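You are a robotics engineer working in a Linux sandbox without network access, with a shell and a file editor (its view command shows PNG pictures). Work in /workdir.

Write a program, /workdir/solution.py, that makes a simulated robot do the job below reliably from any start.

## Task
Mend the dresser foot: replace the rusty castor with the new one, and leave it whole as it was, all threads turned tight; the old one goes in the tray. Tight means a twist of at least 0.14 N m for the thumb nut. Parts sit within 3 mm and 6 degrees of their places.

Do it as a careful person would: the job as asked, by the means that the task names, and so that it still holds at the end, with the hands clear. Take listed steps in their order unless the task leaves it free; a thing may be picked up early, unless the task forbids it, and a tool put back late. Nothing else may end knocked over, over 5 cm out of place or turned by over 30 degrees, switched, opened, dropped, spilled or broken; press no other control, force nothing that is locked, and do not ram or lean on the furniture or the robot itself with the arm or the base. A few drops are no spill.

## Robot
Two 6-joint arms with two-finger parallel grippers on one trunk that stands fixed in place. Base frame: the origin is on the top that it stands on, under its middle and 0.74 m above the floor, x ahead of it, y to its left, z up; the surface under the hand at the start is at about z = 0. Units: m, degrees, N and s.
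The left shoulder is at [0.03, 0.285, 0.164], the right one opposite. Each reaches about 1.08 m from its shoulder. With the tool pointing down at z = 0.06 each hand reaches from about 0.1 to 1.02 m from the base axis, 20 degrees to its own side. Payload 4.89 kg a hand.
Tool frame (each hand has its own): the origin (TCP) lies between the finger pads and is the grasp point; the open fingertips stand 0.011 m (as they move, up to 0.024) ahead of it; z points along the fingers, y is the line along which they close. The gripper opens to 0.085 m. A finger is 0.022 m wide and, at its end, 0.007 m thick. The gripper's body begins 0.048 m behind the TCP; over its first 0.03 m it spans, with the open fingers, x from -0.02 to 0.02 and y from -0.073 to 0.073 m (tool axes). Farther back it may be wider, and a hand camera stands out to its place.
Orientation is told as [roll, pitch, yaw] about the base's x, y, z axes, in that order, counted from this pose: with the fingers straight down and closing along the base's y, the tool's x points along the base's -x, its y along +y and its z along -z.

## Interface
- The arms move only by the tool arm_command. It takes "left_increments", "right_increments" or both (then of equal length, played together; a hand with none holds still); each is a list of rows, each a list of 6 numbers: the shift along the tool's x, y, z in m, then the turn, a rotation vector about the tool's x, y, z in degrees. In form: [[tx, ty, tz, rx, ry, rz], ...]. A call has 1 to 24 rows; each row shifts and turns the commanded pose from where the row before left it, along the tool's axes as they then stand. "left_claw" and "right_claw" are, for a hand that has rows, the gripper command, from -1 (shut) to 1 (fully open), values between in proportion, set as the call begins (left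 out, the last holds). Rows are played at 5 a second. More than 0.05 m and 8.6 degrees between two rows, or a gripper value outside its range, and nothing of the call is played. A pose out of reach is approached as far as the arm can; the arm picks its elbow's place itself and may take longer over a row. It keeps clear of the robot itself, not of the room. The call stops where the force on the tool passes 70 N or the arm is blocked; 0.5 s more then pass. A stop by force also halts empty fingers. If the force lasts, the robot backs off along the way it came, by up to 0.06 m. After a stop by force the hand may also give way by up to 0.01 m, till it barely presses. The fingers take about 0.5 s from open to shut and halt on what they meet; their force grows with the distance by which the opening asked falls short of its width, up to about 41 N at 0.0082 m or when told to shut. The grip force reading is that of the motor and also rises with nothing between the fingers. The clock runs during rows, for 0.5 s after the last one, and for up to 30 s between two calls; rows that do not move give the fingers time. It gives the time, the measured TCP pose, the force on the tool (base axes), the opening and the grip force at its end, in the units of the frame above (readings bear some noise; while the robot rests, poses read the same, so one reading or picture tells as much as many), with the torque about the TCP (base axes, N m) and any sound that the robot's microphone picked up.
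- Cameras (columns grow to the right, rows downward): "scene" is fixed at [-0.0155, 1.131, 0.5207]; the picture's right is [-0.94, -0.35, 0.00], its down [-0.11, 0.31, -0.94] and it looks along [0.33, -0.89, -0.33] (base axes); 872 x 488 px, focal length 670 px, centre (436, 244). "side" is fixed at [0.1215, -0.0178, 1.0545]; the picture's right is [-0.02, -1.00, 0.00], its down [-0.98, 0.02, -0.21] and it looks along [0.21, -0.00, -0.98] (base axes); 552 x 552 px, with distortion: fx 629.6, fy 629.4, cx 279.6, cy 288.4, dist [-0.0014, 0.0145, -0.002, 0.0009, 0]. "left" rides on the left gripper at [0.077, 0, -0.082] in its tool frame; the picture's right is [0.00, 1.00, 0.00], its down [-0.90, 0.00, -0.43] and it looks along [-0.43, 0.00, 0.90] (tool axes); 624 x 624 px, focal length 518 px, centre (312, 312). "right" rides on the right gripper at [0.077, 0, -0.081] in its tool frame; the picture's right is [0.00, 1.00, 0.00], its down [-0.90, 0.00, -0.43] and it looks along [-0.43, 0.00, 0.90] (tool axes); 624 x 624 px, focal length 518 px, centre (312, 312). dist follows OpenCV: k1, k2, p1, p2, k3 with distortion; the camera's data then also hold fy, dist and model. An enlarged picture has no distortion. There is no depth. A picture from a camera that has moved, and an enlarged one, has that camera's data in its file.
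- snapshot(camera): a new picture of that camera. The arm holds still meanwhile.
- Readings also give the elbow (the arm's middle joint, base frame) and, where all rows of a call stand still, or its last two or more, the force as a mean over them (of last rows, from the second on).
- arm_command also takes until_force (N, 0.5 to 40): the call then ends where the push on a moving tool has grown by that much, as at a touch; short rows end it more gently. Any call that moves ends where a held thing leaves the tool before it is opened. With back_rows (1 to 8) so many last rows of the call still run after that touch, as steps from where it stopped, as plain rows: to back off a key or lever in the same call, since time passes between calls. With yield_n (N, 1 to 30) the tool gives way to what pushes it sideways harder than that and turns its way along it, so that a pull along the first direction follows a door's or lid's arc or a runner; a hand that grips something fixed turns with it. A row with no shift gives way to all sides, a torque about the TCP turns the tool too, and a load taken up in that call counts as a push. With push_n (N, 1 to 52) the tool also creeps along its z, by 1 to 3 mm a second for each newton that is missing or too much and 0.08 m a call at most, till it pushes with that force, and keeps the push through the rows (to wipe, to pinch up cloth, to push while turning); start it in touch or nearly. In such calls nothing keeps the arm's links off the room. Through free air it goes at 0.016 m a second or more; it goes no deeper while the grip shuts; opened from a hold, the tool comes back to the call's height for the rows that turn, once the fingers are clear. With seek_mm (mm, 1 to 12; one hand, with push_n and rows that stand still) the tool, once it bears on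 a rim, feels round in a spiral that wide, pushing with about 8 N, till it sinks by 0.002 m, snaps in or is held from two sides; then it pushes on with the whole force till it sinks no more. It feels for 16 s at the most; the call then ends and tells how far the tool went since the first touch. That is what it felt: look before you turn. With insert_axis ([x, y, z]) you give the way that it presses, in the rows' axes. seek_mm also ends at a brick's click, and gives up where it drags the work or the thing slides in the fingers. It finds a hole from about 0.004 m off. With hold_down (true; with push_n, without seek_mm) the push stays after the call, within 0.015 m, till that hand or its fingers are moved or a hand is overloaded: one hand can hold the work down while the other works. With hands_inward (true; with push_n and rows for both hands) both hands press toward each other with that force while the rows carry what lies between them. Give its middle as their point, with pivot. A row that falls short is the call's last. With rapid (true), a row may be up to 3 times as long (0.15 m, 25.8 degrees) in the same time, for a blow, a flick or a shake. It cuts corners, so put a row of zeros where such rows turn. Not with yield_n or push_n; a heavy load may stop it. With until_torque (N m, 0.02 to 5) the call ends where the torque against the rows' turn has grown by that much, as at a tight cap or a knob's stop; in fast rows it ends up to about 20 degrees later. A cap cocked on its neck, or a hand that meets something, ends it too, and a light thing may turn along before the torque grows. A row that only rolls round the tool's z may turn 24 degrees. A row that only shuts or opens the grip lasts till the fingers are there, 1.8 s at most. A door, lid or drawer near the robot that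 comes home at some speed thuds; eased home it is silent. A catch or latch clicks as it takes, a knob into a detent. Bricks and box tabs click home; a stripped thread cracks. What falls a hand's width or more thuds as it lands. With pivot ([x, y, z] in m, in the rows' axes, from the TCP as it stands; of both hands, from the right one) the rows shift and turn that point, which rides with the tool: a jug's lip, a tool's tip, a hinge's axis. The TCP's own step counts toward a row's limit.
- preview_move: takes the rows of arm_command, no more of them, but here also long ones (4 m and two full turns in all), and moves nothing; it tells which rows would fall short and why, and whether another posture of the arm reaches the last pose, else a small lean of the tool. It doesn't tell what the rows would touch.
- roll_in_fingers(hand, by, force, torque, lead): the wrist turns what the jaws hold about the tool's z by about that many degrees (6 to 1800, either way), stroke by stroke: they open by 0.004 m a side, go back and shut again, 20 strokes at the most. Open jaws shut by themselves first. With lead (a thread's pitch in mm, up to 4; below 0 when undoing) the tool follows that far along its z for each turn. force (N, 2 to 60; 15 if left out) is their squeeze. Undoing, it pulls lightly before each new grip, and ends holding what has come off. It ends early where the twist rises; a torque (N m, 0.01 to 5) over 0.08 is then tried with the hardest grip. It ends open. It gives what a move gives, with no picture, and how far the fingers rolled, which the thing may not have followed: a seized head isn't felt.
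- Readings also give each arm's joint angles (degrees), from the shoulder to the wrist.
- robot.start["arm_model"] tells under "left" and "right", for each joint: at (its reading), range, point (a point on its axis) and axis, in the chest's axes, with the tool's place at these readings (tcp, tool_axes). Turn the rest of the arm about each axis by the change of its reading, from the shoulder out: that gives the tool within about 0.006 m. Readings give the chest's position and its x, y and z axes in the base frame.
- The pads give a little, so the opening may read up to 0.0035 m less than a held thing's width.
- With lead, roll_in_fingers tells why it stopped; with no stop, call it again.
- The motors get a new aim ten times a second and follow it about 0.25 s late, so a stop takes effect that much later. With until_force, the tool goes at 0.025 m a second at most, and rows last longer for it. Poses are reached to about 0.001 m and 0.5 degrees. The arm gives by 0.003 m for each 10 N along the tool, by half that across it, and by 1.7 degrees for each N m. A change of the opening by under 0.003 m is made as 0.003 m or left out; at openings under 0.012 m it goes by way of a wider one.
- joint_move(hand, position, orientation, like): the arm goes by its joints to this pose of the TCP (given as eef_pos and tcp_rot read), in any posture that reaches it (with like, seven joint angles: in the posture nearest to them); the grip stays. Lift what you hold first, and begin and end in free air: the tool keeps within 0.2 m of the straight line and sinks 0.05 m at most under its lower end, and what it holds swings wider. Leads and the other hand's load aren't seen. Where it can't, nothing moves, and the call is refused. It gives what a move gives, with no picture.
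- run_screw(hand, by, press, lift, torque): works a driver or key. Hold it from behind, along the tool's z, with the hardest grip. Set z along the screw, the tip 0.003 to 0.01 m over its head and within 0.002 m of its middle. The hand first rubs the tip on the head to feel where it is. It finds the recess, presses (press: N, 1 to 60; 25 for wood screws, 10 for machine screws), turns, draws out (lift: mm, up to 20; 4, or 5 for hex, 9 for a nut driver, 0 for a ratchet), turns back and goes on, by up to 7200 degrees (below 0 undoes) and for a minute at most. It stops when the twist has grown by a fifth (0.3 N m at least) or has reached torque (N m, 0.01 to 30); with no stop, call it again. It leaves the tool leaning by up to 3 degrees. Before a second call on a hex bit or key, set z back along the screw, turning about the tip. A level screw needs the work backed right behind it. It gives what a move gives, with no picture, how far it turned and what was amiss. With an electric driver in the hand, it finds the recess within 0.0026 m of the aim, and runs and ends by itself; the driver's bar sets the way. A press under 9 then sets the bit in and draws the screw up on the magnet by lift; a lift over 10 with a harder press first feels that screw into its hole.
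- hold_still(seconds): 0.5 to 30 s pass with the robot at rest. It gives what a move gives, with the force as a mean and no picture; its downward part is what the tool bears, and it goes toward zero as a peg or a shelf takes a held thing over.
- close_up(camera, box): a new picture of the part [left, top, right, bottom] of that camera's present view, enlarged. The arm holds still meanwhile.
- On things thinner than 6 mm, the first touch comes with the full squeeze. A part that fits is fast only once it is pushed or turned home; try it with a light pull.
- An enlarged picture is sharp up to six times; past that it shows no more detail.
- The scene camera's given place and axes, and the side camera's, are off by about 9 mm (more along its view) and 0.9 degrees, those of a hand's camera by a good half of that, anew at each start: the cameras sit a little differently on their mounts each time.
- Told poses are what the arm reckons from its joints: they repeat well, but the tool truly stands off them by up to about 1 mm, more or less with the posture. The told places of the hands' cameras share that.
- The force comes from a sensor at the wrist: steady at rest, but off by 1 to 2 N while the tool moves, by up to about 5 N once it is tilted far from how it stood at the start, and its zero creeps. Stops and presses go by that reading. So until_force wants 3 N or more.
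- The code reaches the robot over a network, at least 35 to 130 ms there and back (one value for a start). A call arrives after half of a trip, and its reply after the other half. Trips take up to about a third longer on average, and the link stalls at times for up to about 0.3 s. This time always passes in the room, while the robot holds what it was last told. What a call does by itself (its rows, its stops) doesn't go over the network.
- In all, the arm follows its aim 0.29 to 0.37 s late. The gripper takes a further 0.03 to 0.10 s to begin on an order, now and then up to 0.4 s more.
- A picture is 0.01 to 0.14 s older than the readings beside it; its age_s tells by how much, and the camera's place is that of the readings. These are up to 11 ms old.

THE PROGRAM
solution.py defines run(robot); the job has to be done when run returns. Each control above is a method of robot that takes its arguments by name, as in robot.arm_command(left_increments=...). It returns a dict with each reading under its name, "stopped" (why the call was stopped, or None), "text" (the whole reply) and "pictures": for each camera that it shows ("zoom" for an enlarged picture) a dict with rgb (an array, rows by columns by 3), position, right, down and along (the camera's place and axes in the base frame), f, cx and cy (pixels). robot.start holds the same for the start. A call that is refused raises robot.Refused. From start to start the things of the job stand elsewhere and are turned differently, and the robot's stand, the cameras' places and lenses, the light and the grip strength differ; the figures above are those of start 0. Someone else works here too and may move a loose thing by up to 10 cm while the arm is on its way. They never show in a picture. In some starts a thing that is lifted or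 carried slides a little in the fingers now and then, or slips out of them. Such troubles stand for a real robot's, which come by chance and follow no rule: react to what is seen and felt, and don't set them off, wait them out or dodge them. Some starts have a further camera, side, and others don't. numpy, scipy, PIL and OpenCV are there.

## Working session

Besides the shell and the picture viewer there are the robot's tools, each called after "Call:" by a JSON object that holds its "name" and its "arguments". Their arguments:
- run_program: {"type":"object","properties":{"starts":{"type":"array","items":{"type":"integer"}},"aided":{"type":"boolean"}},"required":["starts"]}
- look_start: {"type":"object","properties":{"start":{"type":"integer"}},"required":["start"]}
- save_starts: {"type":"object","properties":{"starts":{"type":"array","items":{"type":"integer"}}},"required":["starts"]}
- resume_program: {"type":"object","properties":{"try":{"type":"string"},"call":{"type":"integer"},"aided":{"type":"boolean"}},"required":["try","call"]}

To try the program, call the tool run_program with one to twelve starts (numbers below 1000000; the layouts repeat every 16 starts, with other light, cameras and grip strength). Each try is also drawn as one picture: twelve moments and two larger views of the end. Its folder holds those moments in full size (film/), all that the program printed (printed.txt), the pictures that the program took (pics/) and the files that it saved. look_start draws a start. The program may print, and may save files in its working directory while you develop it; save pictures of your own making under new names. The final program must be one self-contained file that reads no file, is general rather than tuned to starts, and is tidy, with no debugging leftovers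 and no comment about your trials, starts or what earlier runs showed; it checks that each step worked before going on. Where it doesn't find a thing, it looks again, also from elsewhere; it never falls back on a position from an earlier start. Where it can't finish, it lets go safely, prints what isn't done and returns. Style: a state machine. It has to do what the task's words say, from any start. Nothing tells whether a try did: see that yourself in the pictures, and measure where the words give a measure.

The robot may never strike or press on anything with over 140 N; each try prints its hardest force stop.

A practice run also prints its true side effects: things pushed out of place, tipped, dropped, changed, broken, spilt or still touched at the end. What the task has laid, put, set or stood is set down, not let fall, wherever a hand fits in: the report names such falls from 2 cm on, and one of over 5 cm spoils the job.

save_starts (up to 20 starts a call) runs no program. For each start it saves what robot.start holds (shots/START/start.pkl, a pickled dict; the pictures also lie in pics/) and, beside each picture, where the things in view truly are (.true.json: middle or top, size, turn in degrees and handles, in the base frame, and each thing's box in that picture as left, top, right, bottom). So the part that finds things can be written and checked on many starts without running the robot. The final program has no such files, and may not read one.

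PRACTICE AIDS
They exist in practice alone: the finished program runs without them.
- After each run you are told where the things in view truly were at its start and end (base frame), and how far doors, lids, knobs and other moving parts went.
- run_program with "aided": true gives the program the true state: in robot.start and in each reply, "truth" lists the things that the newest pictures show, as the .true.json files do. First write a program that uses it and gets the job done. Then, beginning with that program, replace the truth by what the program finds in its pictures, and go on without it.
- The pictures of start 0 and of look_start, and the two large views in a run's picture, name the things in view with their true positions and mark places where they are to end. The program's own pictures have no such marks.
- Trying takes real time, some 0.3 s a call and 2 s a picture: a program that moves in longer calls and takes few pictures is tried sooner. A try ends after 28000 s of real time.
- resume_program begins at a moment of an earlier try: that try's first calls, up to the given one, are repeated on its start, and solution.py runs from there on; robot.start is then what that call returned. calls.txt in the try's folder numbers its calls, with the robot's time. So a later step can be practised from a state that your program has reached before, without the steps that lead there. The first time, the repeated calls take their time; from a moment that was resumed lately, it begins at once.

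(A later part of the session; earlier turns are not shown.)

View /workdir/runs/027_start61/film.png

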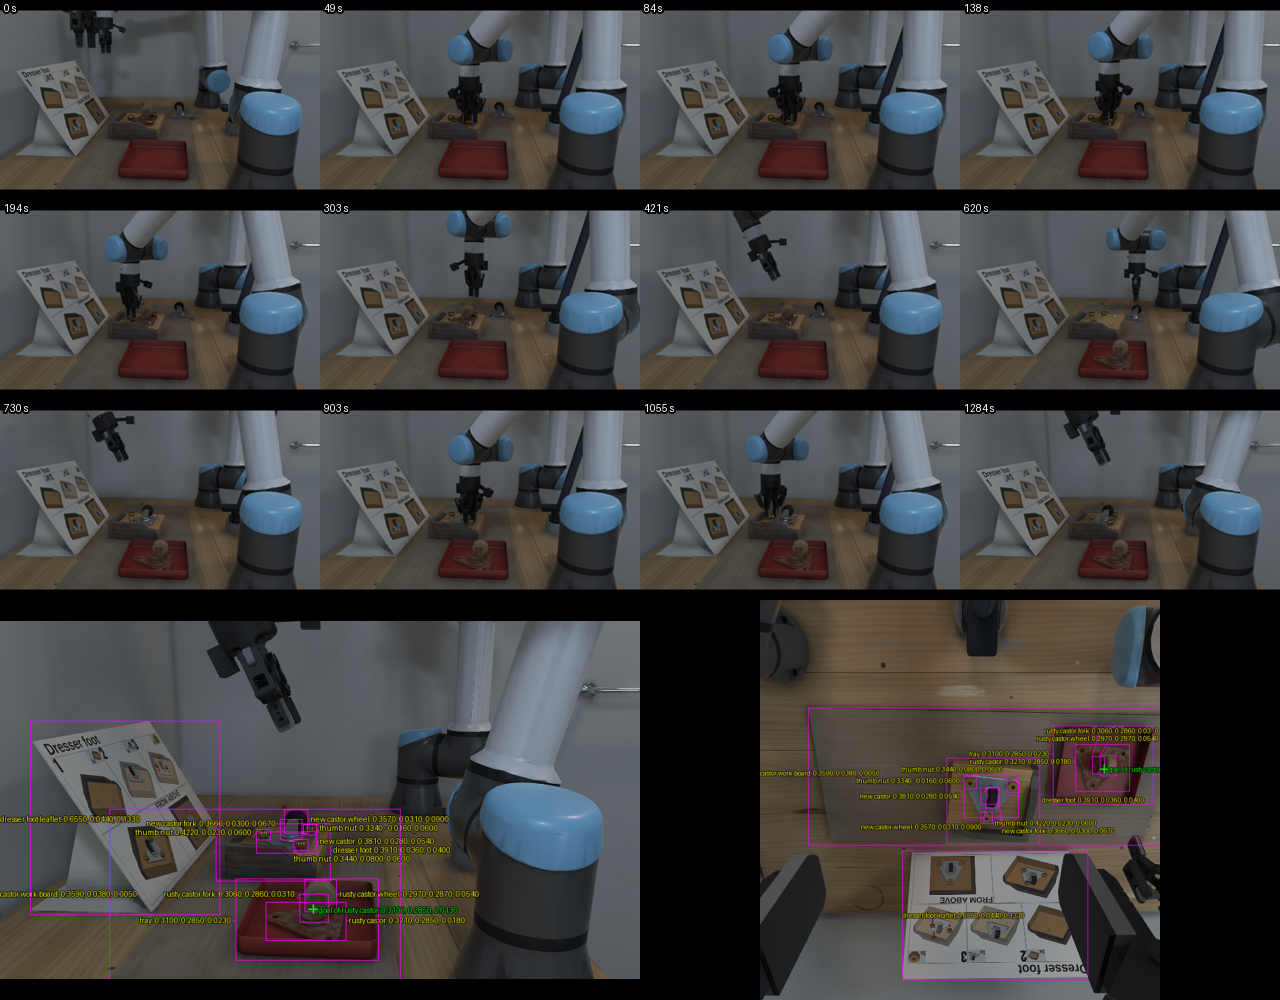

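```bash
cd /workdir; cmp solution.py /tmp/final_026.py && echo same; wc -l solution.py src/*.py; cat dev/build.sh; cat src/d_job.py
```

```text
same
  1462 solution.py
   124 src/a_shapes.py
   353 src/b_vision.py
   219 src/c_hand.py
   795 src/d_job.py
  2953 total
#!/bin/bash
# dev build: logger appended.  'final' strips the dev lines.
cd /workdir
if [ "$1" = final ]; then cat src/*.py | grep -v '# dev$' > solution.py; else cat src/*.py dev/logger.py > solution.py; fi
python3 -c "import ast;ast.parse(open('solution.py').read())" && python3 -m pyflakes solution.py 2>/dev/null; wc -l solution.py
if [ "$1" = faults ]; then echo "CASTOR_DROPS,NUT_DROPS,FAULT_SEED=$2,$3,$4" >> solution.py; cat dev/faults.py >> solution.py; fi

# ------------------------------------------------------------------ things

STUDS = corners(0., 0.)
RESTS = np.array([[0.068, -0.050, 0.], [0.030, 0.058, 0.], [0.020, -0.063, 0.]])
TURNING_SPOTS = np.array([RESTS[2], [-0.048, -0.072, 0.]])
TURNING_YAW, TURNING_LEAN = -120., 62.  # how the hand stands when it has tipped a fallen nut up


@dataclass
class Foot:
    """Its own frame lies on the table under the castor, with x towards the first stud."""
    centre: np.ndarray
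    angle: float

    def place(self, spots):
        return at_height(self.centre, 0.) + spots @ turn(self.angle * UP).T

    def spot(self, places):
        return (places - at_height(self.centre, 0.)) @ turn(self.angle * UP)

    def covers(self, place):
        ahead, left, _ = self.spot(place)
        return -WOOD_BEHIND < ahead < WOOD_AHEAD and abs(left) < WOOD_SIDE

    def edges(self):
        """Points on the edges of the wood and of the rim along its far and left sides."""
        wood = WOOD[0][0][::3]
        rim = wood[(wood[:, 0] > WOOD_AHEAD) | (wood[:, 1] > WOOD_SIDE)] + RIM_Z * UP
        return self.place(np.vstack([wood + WOOD_Z * UP, rim, rim + [RIM_W, RIM_W, 0.]]))


@dataclass(eq=False)
class Nut:
    """stage is 'to undo', 'stray', 'laid', 'started' or 'tight'; spot is its top, on the foot.

    A loose nut counts as stray until it has been seen upright at its rest.
    """
    stud: int
    spot: np.ndarray
    stage: str = 'to undo'
    axis: np.ndarray = None             # of a stray nut, from its collar to its top face
    tries: int = 0                      # to get hold of it since it strayed

    @property
    def at_stud(self):
        return apart(self.spot, STUDS[self.stud]) < 6 * MM

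    def grips(self):
        """Ways to take it where it lies, best first: those that tip it up, then plain ones.

        Each is the tool's angles, the nut's offset along the pads, and the lean to set it down at.
        """
        tilt, facing = np.degrees(np.arccos(self.axis[2])), bearing(-self.axis)
        yaws = sorted(YAWS[::5], key=lambda yaw: abs(wrap(yaw - facing, 90)) + 0.01 * abs(yaw))
        along = wrap(facing + np.array([0., 8., -8.]) - YAWS.mean()) + YAWS.mean()
        leans = (0., -10., -20.) if tilt < TURNING_LEAN else (-20., -10., 0.)
        ways = (yaws if abs(self.axis[2]) == 1 else along, leans, tilt), (yaws, [0.], 0.)
        return [((yaw, lean, tip), offset * MM, min(lean + swing, TURNING_LEAN))
                for yaws, leans, swing in ways for offset, tip, lean, yaw
                in itertools.product((0, 4, -4, 7, -7), (0., 12., -12.), leans, yaws)]

    def end_yaws(self, yaw, lean):
        """The yaws for setting it down with this lean, best first, after taking it at this yaw."""
        if lean > 0:
            return TURNING_YAW + np.array([0., 15., -15.])
        best = TURNING_YAW + yaw - bearing(-self.axis)      # which leaves it handy for tipping up
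        return sorted(YAWS[::5], key=lambda end: abs(wrap(end - best)))


@dataclass(eq=False)
class Castor:
    """stage is 'mounted', 'loose' or 'in tray'; base is the middle of the plate's underside."""
    stage: str
    base: np.ndarray = None
    axes: np.ndarray = None             # of the plate
    fork: np.ndarray = None             # the axes of the fork, which swivels on the plate
    berth: np.ndarray = None            # where it may be set down if its way is barred

    @property
    def top(self):
        return self.base + PLATE_T * self.axes[:, 2]

    @property
    def angle(self):
        return bearing(upright(self.axes)[:, 0])

    @property
    def trail(self):
        return bearing(upright(self.fork)[:, 0])

    @property
    def astray(self):
        handled = self.stage == 'loose' and self.berth is not None
        return handled and apart(self.base, self.berth) > 0.03

    def body(self):
        """Points on its wheel, its swivel head and the tops of its fork."""
        head = ring(HEAD_R)[0] + HEAD_H * UP
        tops = [[TRAIL, side * FORK_W / 2, AXLE_H + 8 * MM] for side in (-1, 1)]
        steel = self.base + [*head, *tops] @ self.fork.T
        return np.vstack([wheel_points(self.base, self.fork), steel])

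    def hide_in(self, view):
        view.hide(wheel_points(self.base, self.fork))
        view.hide(self.top + 1.03 * PLATE[0][0] @ self.axes.T)
        return view

    def grasp(self, yaw, lean):
        """The tool's place and axes for holding it by the cheeks of its fork."""
        axes = self.fork @ attitude(yaw - self.trail, lean)
        return self.base + self.fork @ [6 * MM, 0., AXLE_H + 2 * MM] - 5 * MM * axes[:, 2], axes


# --------------------------------------------------------------------- job

WORK_AREA = np.array([0.35, 0., BOARD_Z])
BESIDE = np.array([-0.06, 0.24, 0.])    # from the foot to where the search for the tray begins
SURVEY_LOOKS = (0.28, 0, LOOK_LEAN), (0.21, 90, 0), (0.19, 10, 0), (0.21, -70, 0), (0.19, -150, 0)
CARRY_Z = 0.084                         # a carried plate passes over the foot at this height
NUT_CARRY_Z = 0.086                     # so does the top of a carried nut
NUT_HOLD = 0.014                        # from a held nut's top up to the tool point
HOVER = 0.026                           # from there up to where the hand looks at the nut
STROKE_GAP, NUT_GAP, CASTOR_GAP = 0.032, 0.036, 0.050
TIGHT = 0.23                            # N m, well over the 0.14 that is asked for
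MOST_TURNS, MOST_STEPS, MOST_REPEATS = 10, 160, 5


class Job:
    """The state machine. A state does one step, checks it and returns the next state."""

    def __init__(self, robot):
        self.robot, self.hand = robot, Hand(robot, 'left', robot.start)
        self.foot = self.tray = None
        self.nuts = [Nut(k, at_height(STUDS[k], SEATED_Z)) for k in (1, 0, 2)]
        self.old, self.new = Castor('mounted'), Castor('loose')
        self.nut = None                 # the nut being worked on
        self.load = None                # the loose thing in the fingers
        self.end_yaw = 0.               # the hand's yaw at the end of a castor's way
        self.roomy = False

    def run(self):
        state, troubles = self.choose, Counter()
        for _ in range(MOST_STEPS):
            log('STATE', state.__name__)  # dev
            try:
                state = state()
            except (Trouble, self.robot.Refused) as trouble:
                print(f'Trouble in {state.__name__}: {trouble}.')
                log('TROUBLE', state.__name__, trouble)  # dev
                troubles[str(trouble)] += 1
                if troubles[str(trouble)] > MOST_REPEATS:
                    break
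                recovering = state in (self.lay_nut, self.fetch_nut, self.set_castor_down)
                state = self.let_go if recovering else self.recover
            if state is None:
                return
        self.give_up()

    # ---- states that steer

    def choose(self):
        """Look at the foot again, and pick the next step from what is still to do."""
        if not self.roomy:
            return self.make_room
        if self.foot is None:
            return self.survey
        self.check_rests(self.locate_foot())
        if self.select('stray') and not (self.old.astray or self.new.astray):
            return self.find_stray_nut
        if self.select('to undo'):
            return self.undo_nut
        if self.old.stage != 'in tray':
            return self.take_old_castor
        if self.new.stage != 'mounted':
            return self.take_new_castor
        if self.select('started'):
            return self.do_up_nut
        if self.select('laid'):
            return self.take_nut
        return self.inspect

    def recover(self):
        """Put what is still in the fingers in a safe place."""
        if self.load is None or not self.hand.holding:
            return self.let_go
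        return self.lay_nut if self.load is self.nut else self.set_castor_down

    def let_go(self):
        """Open the fingers, setting down on the spot what they hold, and get clear."""
        hand, load = self.hand, self.load
        for nut in self.nuts:
            if nut is load:
                nut.stage, nut.spot = 'stray', self.foot.spot(hand.place)
            elif nut.stage == 'laid':
                nut.stage = 'stray'
        if isinstance(load, Castor):
            load.stage, load.base = 'loose', at_height(hand.place, BOARD_Z)
        self.load, squeezed, hand.squeezing = None, hand.squeezing, False
        if load is not None and hand.gap > THINNEST:
            hand.play(hand.shift_rows(-hand.place[2], 3 * MM), until_force=4.)
        if squeezed:
            hand.grip(np.clip(hand.gap + 12 * MM, NUT_GAP, FULLY_OPEN))
        hand.rise(TRAVEL_Z)
        return self.choose

    def give_up(self):
        """Tell what is not done, and let go safely."""
        undone = [f'a nut is {nut.stage}' for nut in self.nuts if nut.stage != 'tight']
        undone += ['the new castor is not on the foot'] * (self.new.stage != 'mounted')
        undone += ['the old castor is not in the tray'] * (self.old.stage != 'in tray')
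        print(f"Not done: {'; '.join(undone) or 'the last check'}.")
        try:
            self.let_go()
        except (Trouble, self.robot.Refused) as trouble:
            print(f'The hand is not clear: {trouble}.')

    # ---- states that prepare and conclude

    def make_room(self):
        """Fold the right arm up, so that the left one reaches the whole board."""
        self.hand.rise(0.36)
        self.hand.move([0.45, 0.25, 0.36])
        right = Hand(self.robot, 'right', self.hand.reading)
        right.rise(0.40)
        for place in ([0.48, -0.22, 0.58], [0.35, -0.08, 0.62], [0.12, -0.05, 0.66]):
            right.move(place)
        self.roomy = True
        return self.survey

    def survey(self):
        """Find the foot, and the camera's true mount from seeing its nuts from all sides."""
        hand = self.hand
        centre, angle = self.seek('the foot', find_seated_nuts, [WORK_AREA], 0.42)
        sights = []
        for look in SURVEY_LOOKS:
            view = hand.look(centre, *look)
            for k, guess in enumerate(corners(centre, angle) if view else []):
                top = find_nut(view, guess, 22 * MM)
                if top is not None:
                    sights.append((view.picture, k, view.pixels(top)))
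        if len(sights) < 9:
            raise Trouble('the nuts are not seen from enough sides')
        mount, centre, angle, miss = calibrate(sights, centre, angle)
        log('SURVEY', mount, centre, round(angle, 1), round(miss * 1e3, 2), len(sights))  # dev
        if miss > 1.5 * MM:
            raise Trouble('the views of the nuts do not agree')
        hand.mount, self.foot = mount, Foot(centre, angle)
        return self.choose

    def inspect(self):
        """See that all is as it should be, and leave the hand high above it."""
        def nuts_home(view, _):
            tops = [find_nut(view, self.foot.place(nut.spot), 3 * MM) for nut in self.nuts]
            return tops if all(top is not None for top in tops) else None

        self.seek('the three nuts', nuts_home, [self.foot.centre], 0.28)
        self.check_tray()
        self.hand.rise(0.30)
        print('Done: the new castor is on, its nuts are tight and the old one is in the tray.')

    # ---- states for the nuts

    def undo_nut(self):
        """Turn a nut off its stud, stroke by stroke."""
        nut = self.nut
        first, last = self.free_sector()
        self.reach_for_nut(first)
        for _ in range(int(MOST_TURNS * 360 / (last - first))):
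            if nut.spot[2] < STARTED_Z - 1.5 * MM:
                self.stroke(last)
            else:
                self.stroke(last, 12., until_torque=0.15)
            if nut.spot[2] > STARTED_Z - MM and self.comes_away():
                self.load = nut
                return self.lay_nut
            self.swing_back(first)
        raise Trouble('the nut does not come off')

    def lay_nut(self):
        """Set the held nut down at its rest on the foot's bare wood."""
        hand, nut, rest = self.hand, self.nut, self.rest(self.nut)
        if nut.at_stud:
            self.roll_nut(self.carrying_yaw(rest, np.arange(*self.free_sector(), 2.)))
        self.carry_nut(rest)
        hand.touch_down(rest[2] + NUT_HOLD, 12 * MM, 10 * MM)
        hand.grip(NUT_GAP)
        self.load, nut.stage, nut.spot = None, 'stray', self.foot.spot(rest)
        return self.choose

    def find_stray_nut(self):
        """Look for a nut that has fallen or been moved, and see from above how it lies."""
        nut = self.nut

        def closely(view, place):
            middle = self.unknown_brass(view, place)
            return None if middle is None else find_fallen_nut(view, middle)

        middle = self.seek('a nut', self.unknown_brass, [self.foot.place(nut.spot), WORK_AREA], 0.3)
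        middle, nut.axis = self.seek('a nut', closely, [middle], 0.25)
        nut.spot = self.foot.spot(middle)
        if nut.at_stud and abs(nut.axis[2]) == 1:
            nut.stage, nut.spot[2] = 'to undo', STARTED_Z
            return self.undo_nut
        if apart(middle, self.rest(nut)) < 4 * MM and nut.axis[2] == 1:
            nut.stage, nut.spot[2] = 'laid', WOOD_Z + NUT_H
            return self.choose
        return self.fetch_nut

    def fetch_nut(self):
        """Bring a stray nut to its rest; one that is not upright goes into the open, tipped up."""
        hand, nut = self.hand, self.nut
        middle = self.foot.place(nut.spot) - (NUT_H - KNURL_H) * (nut.axis[2] < 0) * UP
        nut.tries += 1
        place, (angles, offset, lean) = self.roomiest([middle], nut.grips(), nut.tries * 3 * MM)
        spots = RESTS[[nut.stud]] if nut.axis[2] == 1 else TURNING_SPOTS
        goals = self.foot.place(spots + (WOOD_Z + NUT_R) * UP)
        endings = [((yaw, lean, 0.), offset) for yaw in nut.end_yaws(angles[0], lean)]
        end, (end_angles, _) = self.roomiest(goals, endings, 2 * MM)
        hand.move(at_height(place, TRAVEL_Z), angles, NUT_GAP)
        hand.settle(at_height(place, TRAVEL_Z), angles)
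        if not hand.feel_along(place, 4.) and hand.place[2] > place[2] + 5 * MM:
            raise Trouble('something is in the way')
        hand.grip(SHUT)
        self.load = nut
        hand.feel_to(TRAVEL_Z)
        hand.move(at_height(end, TRAVEL_Z), (end_angles[0], 0., 0.))
< truncated lines 342-512 >
...s not None

    def seek(self, name, find, places, distance):
        """Look at one place after another, from several sides, until find gives something."""
        for place in places:
            for view in self.hand.views(place, distance):
                found = find(view, place)
                if found is not None:
                    return found
        raise Trouble(f'{name} cannot be seen')

    def locate_foot(self):
        """Bring the poses of the foot and of the castor on it up to date; returns the view."""
        foot = self.foot
        castor = next((each for each in (self.old, self.new) if each.stage == 'mounted'), None)

        def find(view, place):
            wood = find_wood(view, at_height(place, WOOD_Z), foot.angle)
            return wood and (view, *wood)

        for _ in range(3):
            view, centre, foot.angle = self.seek('the foot', find, [foot.centre, WORK_AREA], 0.28)
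            foot.centre = centre
            if apart(view.position, centre) < 0.02:
                break
        if castor is not None:
            plate = find_plate(view, centre + PLATE_T * UP, turn(foot.angle * UP), 4 * MM,
                               outline=PLATE[:1])
            if plate is not None:
                foot.centre, foot.angle = at_height(plate[0], WOOD_Z), bearing(plate[1][:, 0])
            castor.base, castor.axes = foot.centre, turn(foot.angle * UP)
            castor.fork = find_fork(view, castor.base, castor.axes)
        log('FOOT', foot.centre, round(foot.angle, 1))  # dev
        return view

    def check_rests(self, view):
        """Count as laid those stray nuts that the view shows upright at their rests."""
        for nut in self.nuts:
            top = find_nut(view, self.rest(nut), 4 * MM) if nut.stage == 'stray' else None
            if top is not None and nut_axis(view, top)[2] == 1:
                nut.stage, nut.spot = 'laid', self.foot.spot(top)

    def locate_tray(self):
        def find(view, place):
            middle, share = find_tray(view, place)
            log('TRAY', middle, round(share, 2))  # dev
            return middle if share > 0.4 else None

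        sides = [self.foot.centre + BESIDE * [1, side, 1] for side in (1, -1)]
        self.tray = self.seek('the tray', find, [self.tray] * (self.tray is not None) + sides, 0.36)

    def locate_castor(self, castor, places):
        """Find a loose castor, first roughly and then from close by."""
        other = self.new if castor is self.old else self.old

        def roughly(view, place):
            aslant = filter(None, (self.hand.look(place, 0.34, yaw, 0.) for yaw in (-90, 90, 0)))
            return find_loose_plate([view, next(aslant, view)], place, other.base)

        def closely(view, place):
            plate = find_plate(view, place, axes, 6 * MM, (-2., 0., 2.))
            return plate and (view, *plate)

        top, axes = self.seek('a castor', roughly, places, 0.36)
        view, top, axes = self.seek('a castor', closely, [top], 0.26)
        if tilt_of(axes) < 3:
            axes = upright(axes)
        castor.base = top - PLATE_T * axes[:, 2]
        castor.fork = find_fork(view, castor.base, axes)
        thirds = round(wrap(bearing(axes.T @ castor.fork[:, 0]) + 180) / 120)
        castor.axes = axes @ turn(120 * thirds * UP)
        log('CASTOR', castor.base, round(castor.angle, 1), round(castor.trail, 1), round(tilt_of(axes), 1))  # dev

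    def lies_in_tray(self):
        """Find the old castor, and note and tell whether it lies flat in the tray."""
        castor = self.old
        castor.stage = 'loose'
        self.locate_castor(castor, [castor.base, WORK_AREA])
        tray, share = find_tray(castor.hide_in(self.hand.see()), castor.base)
        log('IN TRAY', tray - castor.base, round(share, 2))  # dev
        low = castor.base[2] < TRAY_FLOOR_Z + 5 * MM
        if low and share > 0.3 and apart(tray, castor.base) < 0.05:
            castor.stage = 'in tray'
        return castor.stage == 'in tray'

    def unknown_brass(self, view, place):
        """The rough middle of the nut nearest to a place, of those that are not accounted for."""
        known = [self.foot.place(nut.spot) for nut in self.nuts if nut.stage != 'stray']
        patches = Plan(view, at_height(place, WOOD_Z + NUT_R + MM), 0.2, 1.5 * MM).brass()
        for middle, _ in sorted(patches, key=lambda patch: apart(patch[0], place)):
            pixel, radius = view.pixels(middle), NUT_R / view.pixel_size(middle)
            if all(np.linalg.norm(pixel - view.pixels(other)) > radius for other in known):
                return middle if self.foot.covers(middle) else view.on_level(pixel, BOARD_Z + NUT_R)
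        return None

    def look_at_load(self):
        """Note how the castor sits in the fingers; returns the view with it left out."""
        castor, view = self.load, self.hand.see()
        view.hide(wheel_points(castor.base, castor.fork))
        turns, sags = np.arange(-21, 22, 1.5), np.arange(0, 25, 3) * MM
        plate = find_plate(view, castor.top, castor.axes, 15 * MM, turns, sags)
        if plate is None:
            raise Trouble('the plate of the held castor is not seen')
        castor.base, castor.axes = plate[0] - PLATE_T * plate[1][:, 2], plate[1]
        return castor.hide_in(view)

    # ---- handling the nuts

    def obstacles(self, *ends):
        """Points of all that the fingers must miss while they bring a nut to or from the ends."""
        points = [self.foot.edges()]
        points += [castor.body() for castor in (self.old, self.new) if castor.fork is not None]
        points += [self.foot.place(nut.spot) + NUT[0][0]
                   for nut in self.nuts if nut is not self.nut]
        points += [tip + STUD[0][0] for tip in self.foot.place(STUDS + STUD_Z * UP)
                   if apart(ends, tip).min() > 8 * MM]
        return np.vstack(points)

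    def free_sector(self):
        """The yaws between which the fingers can turn the nut without meeting wheel or rim."""
        top = self.foot.place(at_height(STUDS[self.nut.stud], SEATED_Z))
        obstacles = self.obstacles(top)

        def free(yaw):
            return room(obstacles, top + NUT_HOLD * UP, attitude(yaw), STROKE_GAP) > 1.5 * MM

        def width(run):
            return min(run[-1] - run[0], 90)

        runs = [list(yaws) for is_free, yaws in itertools.groupby(YAWS, free) if is_free]
        best = max(runs, key=lambda run: width(run) - 0.01 * abs(np.mean(run) + 20), default=[0])
        half = width(best) / 2
        log('SECTOR', best[0], best[-1])  # dev
        if half < 15:
            raise Trouble('there is no room to turn a nut')
        return np.mean(best) - half, np.mean(best) + half

    def rest(self, nut):
        return self.foot.place(at_height(RESTS[nut.stud], WOOD_Z + NUT_H))

    def roomiest(self, middles, grips, enough):
        """The tool's place and grip for holding a knurl: the first in reach with room enough."""
        obstacles, options = self.obstacles(self.foot.place(self.nut.spot)), []
        for grip, middle in itertools.product(grips, middles):
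            axes = attitude(*grip[0])
            place = middle - axes @ [grip[1], 0., NUT_HOLD + KNURL_H / 2]
            rooms = [room(obstacles, place + z * UP, axes, NUT_GAP) for z in (0., 0.015, 0.03)]
            options.append((min(*rooms, enough), place, grip))
        out_of_reach = set()
        for _, place, grip in sorted(options, key=lambda option: -option[0]):
            over, angles = at_height(place, TRAVEL_Z), grip[0]
            stops = [(over, (angles[0], 0., 0.)), (over, angles), (place - 8 * MM * UP, angles)]
            if angles[:2] not in out_of_reach and self.hand.reaches(stops):
                log('ROOMIEST', place, np.array(angles), round(_ * 1e3, 1), round(grip[1] * 1e3), [float(g) for g in grip[2:]])  # dev
                return place, grip
            out_of_reach.add(angles[:2])
        raise Trouble('a nut is out of reach')

    def room_on_way(self, goal, yaws):
        """For each yaw, the fingers' room at the ends of the nut's way and along its low part."""
        ends = np.array([self.foot.place(self.nut.spot), goal])
        low = np.linspace(*(at_height(end, NUT_CARRY_Z - 5 * MM) for end in ends), 8)
        obstacles = self.obstacles(*ends)
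        return np.array([[min(room(obstacles, top + NUT_HOLD * UP, attitude(yaw), NUT_GAP)
                              for top in tops) for yaw in yaws] for tops in (ends, low)])

    def carrying_yaw(self, goal, yaws):
        """The yaw that leaves the fingers most room while they bring the nut to the goal."""
        at_ends, between = np.minimum(self.room_on_way(goal, yaws), 10 * MM)
        off_middle = abs(yaws - yaws.mean())
        best = np.argmax(at_ends + 0.5 * np.maximum(between, 0.) - 0.005 * MM * off_middle)
        log('WAY', yaws[best], round(at_ends[best] * 1e3, 1), round(between[best] * 1e3, 1))  # dev
        return yaws[best]

    def reach_for_nut(self, yaw):
        """Look at the nut being worked on from close by, and put the open fingers round it."""
        hand, nut = self.hand, self.nut
        due = self.foot.place(nut.spot)
        hand.rise(TRAVEL_Z)
        hand.move(at_height(due, TRAVEL_Z), (yaw, 0., 0.), NUT_GAP)
        hand.move(due + (NUT_HOLD + HOVER) * UP)
        top = find_nut(hand.see(), due, 8 * MM)
        log('NUT', None if top is None else (top - due) * 1e3)  # dev
        if top is None:
            if nut.spot[2] > STARTED_Z - 1.5 * MM:
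                nut.stage = 'stray'
            raise Trouble('a nut is not where it was')
        nut.spot = self.foot.spot(top)
        hand.settle(top + (NUT_HOLD + 13 * MM) * UP, (yaw, 0., 0.))
        hand.feel_to(top[2] + NUT_HOLD)

    def carry_nut(self, goal):
        """Carry the nut to above the goal, low if there is room for that."""
        hand = self.hand
        z = NUT_CARRY_Z if self.room_on_way(goal, [hand.yaw]).min() > 2 * MM else TRAVEL_Z
        for higher in (0., 0.01, 0.02):
            hand.feel_to(z + higher + NUT_HOLD)
            if hand.feel_along(at_height(goal, z + higher + NUT_HOLD), 3.):
                self.nut.spot = self.foot.spot(goal)
                return
            log('CAUGHT')  # dev
        raise Trouble('the nut catches on its way')

    def roll_nut(self, yaw):
        """Turn the hand to this yaw with the nut held clear above its stud."""
        self.hand.feel_to(NUT_CARRY_Z + NUT_HOLD)
        self.hand.play(self.hand.roll_rows(yaw - self.hand.yaw))

    def stroke(self, yaw, most=23.9, **options):
        """Grip the nut and turn it along its thread until the hand has this yaw."""
        hand, start = self.hand, self.hand.yaw
        ended = hand.play([STILL] + hand.roll_rows(yaw - start, PITCH, most), SHUT, **options)
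        self.nut.spot[2] += PITCH * (hand.yaw - start) / 360
        return ended

    def swing_back(self, yaw):
        self.hand.play([STILL] + self.hand.roll_rows(yaw - self.hand.yaw), STROKE_GAP, 0.2)

    def comes_away(self):
        """Pull lightly at the held nut: either it rises, or the pull grows and is eased again."""
        hand = self.hand
        z, aim_z, idle = hand.place[2], hand.aim[2], min(hand.upthrust, 0.)
        for _ in range(9):
            hand.play(hand.shift_rows(1.2 * MM, 2 * MM) + [STILL] * 2)
            if hand.upthrust < max(idle - 3., -5.):
                break
            if hand.place[2] > z + 2.5 * MM:
                log('PULL free', hand.upthrust, idle)  # dev
                return True
        log('PULL held', hand.upthrust, idle, round((hand.place[2] - z) * 1e3, 1))  # dev
        hand.play(hand.shift_rows(aim_z - hand.aim[2], 3 * MM))
        return False

    # ---- handling the castors

    def plan_grasp(self, castor, goal, turns):
        """The tool's place and angles for taking a castor, and which turn to give it on its way."""
        yaws = sorted(castor.trail + np.arange(-360., 361., 180.), key=lambda yaw: abs(yaw + 30))
        for lean, yaw, turn_due in itertools.product((0., 15., 25., 35., -15.), yaws, turns):
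            here, axes = castor.grasp(yaw, lean)
            angles, end_angles = angles_of(axes, yaw), (yaw + turn_due, lean, 0.)
            there = goal + attitude(*end_angles) @ axes.T @ (here - castor.base)
            if angles[1] < -25 or min(yaw, yaw + turn_due) < -250 or max(yaw, yaw + turn_due) > 115:
                continue
            stops = [(here + 0.08 * UP, angles), (here - 5 * MM * UP, angles),
                     (there + 0.07 * UP, end_angles), (there - 15 * MM * UP, end_angles)]
            if self.hand.reaches(stops):
                log('GRASP', angles, lean, turn_due)  # dev
                return here, angles, turn_due
        raise Trouble('a castor is out of reach')

    def take_castor(self, castor, goal, turns):
        """Grip a castor by the cheeks of its fork and lift it clear."""
        hand = self.hand
        place, angles, turn_due = self.plan_grasp(castor, goal, turns)
        over = place + 0.055 * castor.axes[:, 2]
        hand.rise(TRAVEL_Z)
        hand.move(at_height(over, max(TRAVEL_Z, over[2] + 5 * MM)), angles, CASTOR_GAP)
        hand.move(over, angles)
        castor.stage = 'loose'
        if find_plate(hand.see(), castor.top, castor.axes, 4 * MM) is None:
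            raise Trouble('a castor is not where it was')
        if not hand.feel_along(place, 5.):
            raise Trouble('something is in the way')
        hand.grip(SHUT)
        self.load, self.end_yaw = castor, hand.yaw + turn_due
        on_board = castor.base[2] < BOARD_Z + 3 * MM
        if on_board or castor.berth is None:
            castor.berth = castor.base
        lift = 8 * MM if on_board else max(CARRY_Z - castor.base[2], 18 * MM)
        hand.feel_to(place[2] + lift, 10.)
        castor.base = castor.base + lift * UP

    def carry(self, base, yaw=None, exactly=False):
        """Bring the held castor's base to this place, holding it level."""
        hand, castor = self.hand, self.load
        if hand.gap < FORK_W - 4 * MM:
            raise Trouble('the fingers have slid off the fork')
        yaw = hand.yaw if yaw is None else yaw
        change = turn((yaw - hand.yaw) * UP) @ upright(castor.axes) @ castor.axes.T
        place = base + change @ (hand.place - castor.base)
        angles = angles_of(change @ hand.axes, yaw)
        if exactly:
            hand.settle(place, angles)
        elif not hand.feel_along(place, 4., angles):
            raise Trouble('the castor catches on its way')
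        castor.base = base + hand.place - place
        castor.axes, castor.fork = change @ castor.axes, change @ castor.fork

    def set_down(self, z):
        hand, castor = self.hand, self.load
        hand.touch_down(hand.place[2] + z - castor.base[2], 8 * MM, 4 * MM)
        hand.grip(CASTOR_GAP)
        self.load, castor.base = None, at_height(castor.base, z)


def run(robot):
    Job(robot).run()
```

```bash
cd /workdir; ls runs | tail -15; cat runs/027_start61/printed.txt
```

```text
026_start14
026_start2
026_start7
027_start52
027_start53
027_start54
027_start55
027_start56
027_start57
027_start58
027_start59
027_start60
027_start61
027_start62
027_start63
Trouble in lay_nut: there is nothing between the fingers.
Trouble in bring_to_foot: there is nothing between the fingers.
Trouble in bring_to_foot: there is nothing between the fingers.
Trouble in take_nut: there is nothing between the fingers.
Trouble in fetch_nut: there is nothing between the fingers.
Done: the new castor is on, its nuts are tight and the old one is in the tray.
```

```bash
cd /workdir; sed -n 335,520p src/d_job.py
```

```text
    def take_nut(self):
        """Bring a nut onto the tip of its stud."""
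        hand = self.hand
        goal = self.foot.place(at_height(STUDS[self.nut.stud], STARTED_Z))
        first, last = self.free_sector()
        self.reach_for_nut(self.carrying_yaw(goal, np.arange(first, last, 2.)))
        self.load = self.nut
        hand.grip(SHUT)
        self.carry_nut(goal)
        self.roll_nut(last)
        view, due = hand.see(), hand.place + NUT_HOLD * hand.axes[:, 2]
        top = find_nut(view, due, 3 * MM)
        log('NUT HELD', None if top is None else (top - due) * 1e3)  # dev
        if top is None:
            raise Trouble('the nut has slid in the fingers')
        hand.settle(hand.place + at_height(goal - top, 0.), (last, 0., 0.))
        hand.touch_down(STARTED_Z + NUT_HOLD, 5 * MM, 4 * MM)
        return self.start_nut

    def start_nut(self):
        """Turn the nut under a light push; its thread should then hold it against a pull."""
        hand, nut = self.hand, self.nut
        nut.spot = at_height(STUDS[nut.stud], STARTED_Z)
        self.stroke(self.free_sector()[0], 12., push_n=7., until_torque=0.15)
        if self.comes_away():
            raise Trouble('the thread does not take the nut')
        hand.grip(NUT_GAP)
        self.load, nut.stage = None, 'started'
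        return self.do_up_nut

    def do_up_nut(self):
        """Run a nut down its thread until the twist rises."""
        first, last = self.free_sector()
        self.reach_for_nut(last)
        for _ in range(int(MOST_TURNS * 360 / (last - first))):
            near = self.nut.spot[2] < SEATED_Z + 1.5 * MM
            if self.stroke(first, 8. if near else 23.9, until_torque=0.1):
                return self.tighten_nut
            self.swing_back(last)
        self.nut.stage = 'to undo'
        raise Trouble('the nut does not come home')

    def tighten_nut(self):
        """Turn on in small steps until the twist is high, then see that the nut is down."""
        hand, nut = self.hand, self.nut
        first, last = self.free_sector()
        for _ in range(3):
            self.swing_back(last)
            idle = hand.twist
            hand.grip(SHUT)
            while hand.yaw > first + 2 and hand.twist - idle < TIGHT:
                hand.play(hand.roll_rows(-2.9, PITCH, 1.5) + [STILL])
            nut.spot[2] += PITCH * (hand.yaw - last) / 360
            if hand.twist - idle >= TIGHT:
                break
        else:
            raise Trouble('the nut does not get tight')
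        log('TWIST', round(hand.twist - idle, 2))  # dev
        hand.grip(NUT_GAP)
        top, _, quality = fit_outline([hand.see()], NUT, at_height(hand.place, SEATED_Z + MM),
                                      shift=(0, 0, 3), reach=3.)
        log('HOME', round((top[2] - SEATED_Z) * 1e3, 1), round(quality, 2), round((nut.spot[2] - SEATED_Z) * 1e3, 1))  # dev
        if nut.spot[2] > SEATED_Z + 2 * MM or (quality > 0.5 and top[2] > SEATED_Z + 2.5 * MM):
            nut.stage = 'to undo'
            raise Trouble('the nut binds before it is down')
        nut.stage, nut.spot = 'tight', at_height(STUDS[nut.stud], SEATED_Z)
        return self.choose

    # ---- states for the castors

    def take_old_castor(self):
        """Find the tray, and lift the old castor off the studs or from where it has fallen."""
        if self.old.stage == 'loose' and self.lies_in_tray():
            return self.choose
        self.locate_tray()
        self.take_castor(self.old, self.tray, (0., -30., -60., 30., 60.))
        return self.put_in_tray

    def put_in_tray(self):
        """Carry the old castor over the tray, see that the tray is there, and set it down."""
        castor = self.old
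        self.carry(at_height(castor.base, CARRY_Z))
        castor.berth = self.tray
        for _ in range(4):
            self.carry(at_height(self.tray, CARRY_Z), self.end_yaw)
            tray, share = find_tray(self.look_at_load(), self.tray)
            log('TRAY NOW', tray - self.tray, round(share, 2))  # dev
            if share < 0.03:
                break
            moved, self.tray = apart(tray, self.tray), tray
            if moved < 10 * MM:
                self.carry(at_height(castor.base, TRAY_RIM_Z + 8 * MM))
                self.set_down(TRAY_FLOOR_Z)
                return self.check_tray
        raise Trouble('the tray is not under the castor')

    def check_tray(self):
        if not self.lies_in_tray():
            raise Trouble('the old castor does not lie in the tray')
        return self.choose

    def take_new_castor(self):
        """Find the new castor and lift it so that it can be turned to sit as the old one did."""
        castor = self.new
        sides = [self.foot.centre + BESIDE * [1, side, 1] for side in (-1, 1)]
        self.locate_castor(castor, [castor.base] * (castor.base is not None) + sides + [WORK_AREA])
        turn_due = wrap(self.foot.angle - castor.angle)
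        self.take_castor(castor, self.foot.centre, (turn_due, turn_due - 360 * np.sign(turn_due)))
        return self.set_castor_down if self.select('stray') else self.bring_to_foot

    def bring_to_foot(self):
        """Hold the new castor over the foot, a little aside, and see the studs past it."""
        castor, foot = self.new, self.foot
        away = at_height(castor.base - foot.centre, 0.)
        if np.linalg.norm(away) > 0.22:
            self.carry(castor.base - away * (1 - 0.22 / np.linalg.norm(away)), self.end_yaw)
        self.carry(at_height(castor.base, CARRY_Z))
        tips = {}
        for aside in (0.03, 0.05, 0.065):
            over = at_height(foot.centre, CARRY_Z)
            self.carry(over + aside * heading(self.end_yaw), self.end_yaw)
            view = self.look_at_load()
            for k, due in enumerate(foot.place(STUDS + STUD_Z * UP)):
                if (tip := find_stud(view, due, 5 * MM)) is not None:
                    tips[k] = tip
            log('STUDS', {k: (tip - foot.place(STUDS[k]))[:2] * 1e3 for k, tip in tips.items()})  # dev
            if len(tips) > 1:
                break
        if not tips:
            raise Trouble('the studs are not where they were')
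        centre, foot.angle = fit_corners(tips, foot.angle)
        foot.centre = at_height(centre, WOOD_Z)
        return self.seat_castor

    def seat_castor(self):
        """Correct the castor's pose until its holes are seen over the studs, then lower it."""
        castor, foot = self.new, self.foot
        for tolerance in (0., 0.5 * MM, 0.7 * MM, MM, 1.3 * MM):
            change = wrap(foot.angle - castor.angle, 120)
            misses = apart(corners(castor.base, foot.angle - change), foot.place(STUDS))
            log('ALIGN', misses * 1e3)  # dev
            if misses.max() < tolerance:
                self.set_down(WOOD_Z)
                castor.stage = 'mounted'
                return self.choose
            over = at_height(foot.centre, STUD_Z + 5 * MM)
            self.carry(over, self.hand.yaw + change, exactly=True)
            self.look_at_load()
        raise Trouble('the holes do not come over the studs')

    def set_castor_down(self):
        """Take the held castor to its berth, to be let go there."""
        hand, berth = self.hand, self.load.berth
        if apart(hand.place, berth) > 0.02:
            hand.rise(TRAVEL_Z)
            hand.feel_along(at_height(berth, TRAVEL_Z), 4.)
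        return self.let_go

    # ---- finding things

    def select(self, stage):
        self.nut = next((nut for nut in self.nuts if nut.stage == stage), None)
        return self.nut is not None

    def seek(self, name, find, places, distance):
        """Look at one place after another, from several sides, until find gives something."""
        for place in places:
            for view in self.hand.views(place, distance):
                found = find(view, place)
                if found is not None:
                    return found
        raise Trouble(f'{name} cannot be seen')

    def locate_foot(self):
        """Bring the poses of the foot and of the castor on it up to date; returns the view."""
        foot = self.foot
        castor = next((each for each in (self.old, self.new) if each.stage == 'mounted'), None)

        def find(view, place):
            wood = find_wood(view, at_height(place, WOOD_Z), foot.angle)
            return wood and (view, *wood)

        for _ in range(3):
            view, centre, foot.angle = self.seek('the foot', find, [foot.centre, WORK_AREA], 0.28)
            foot.centre = centre
```

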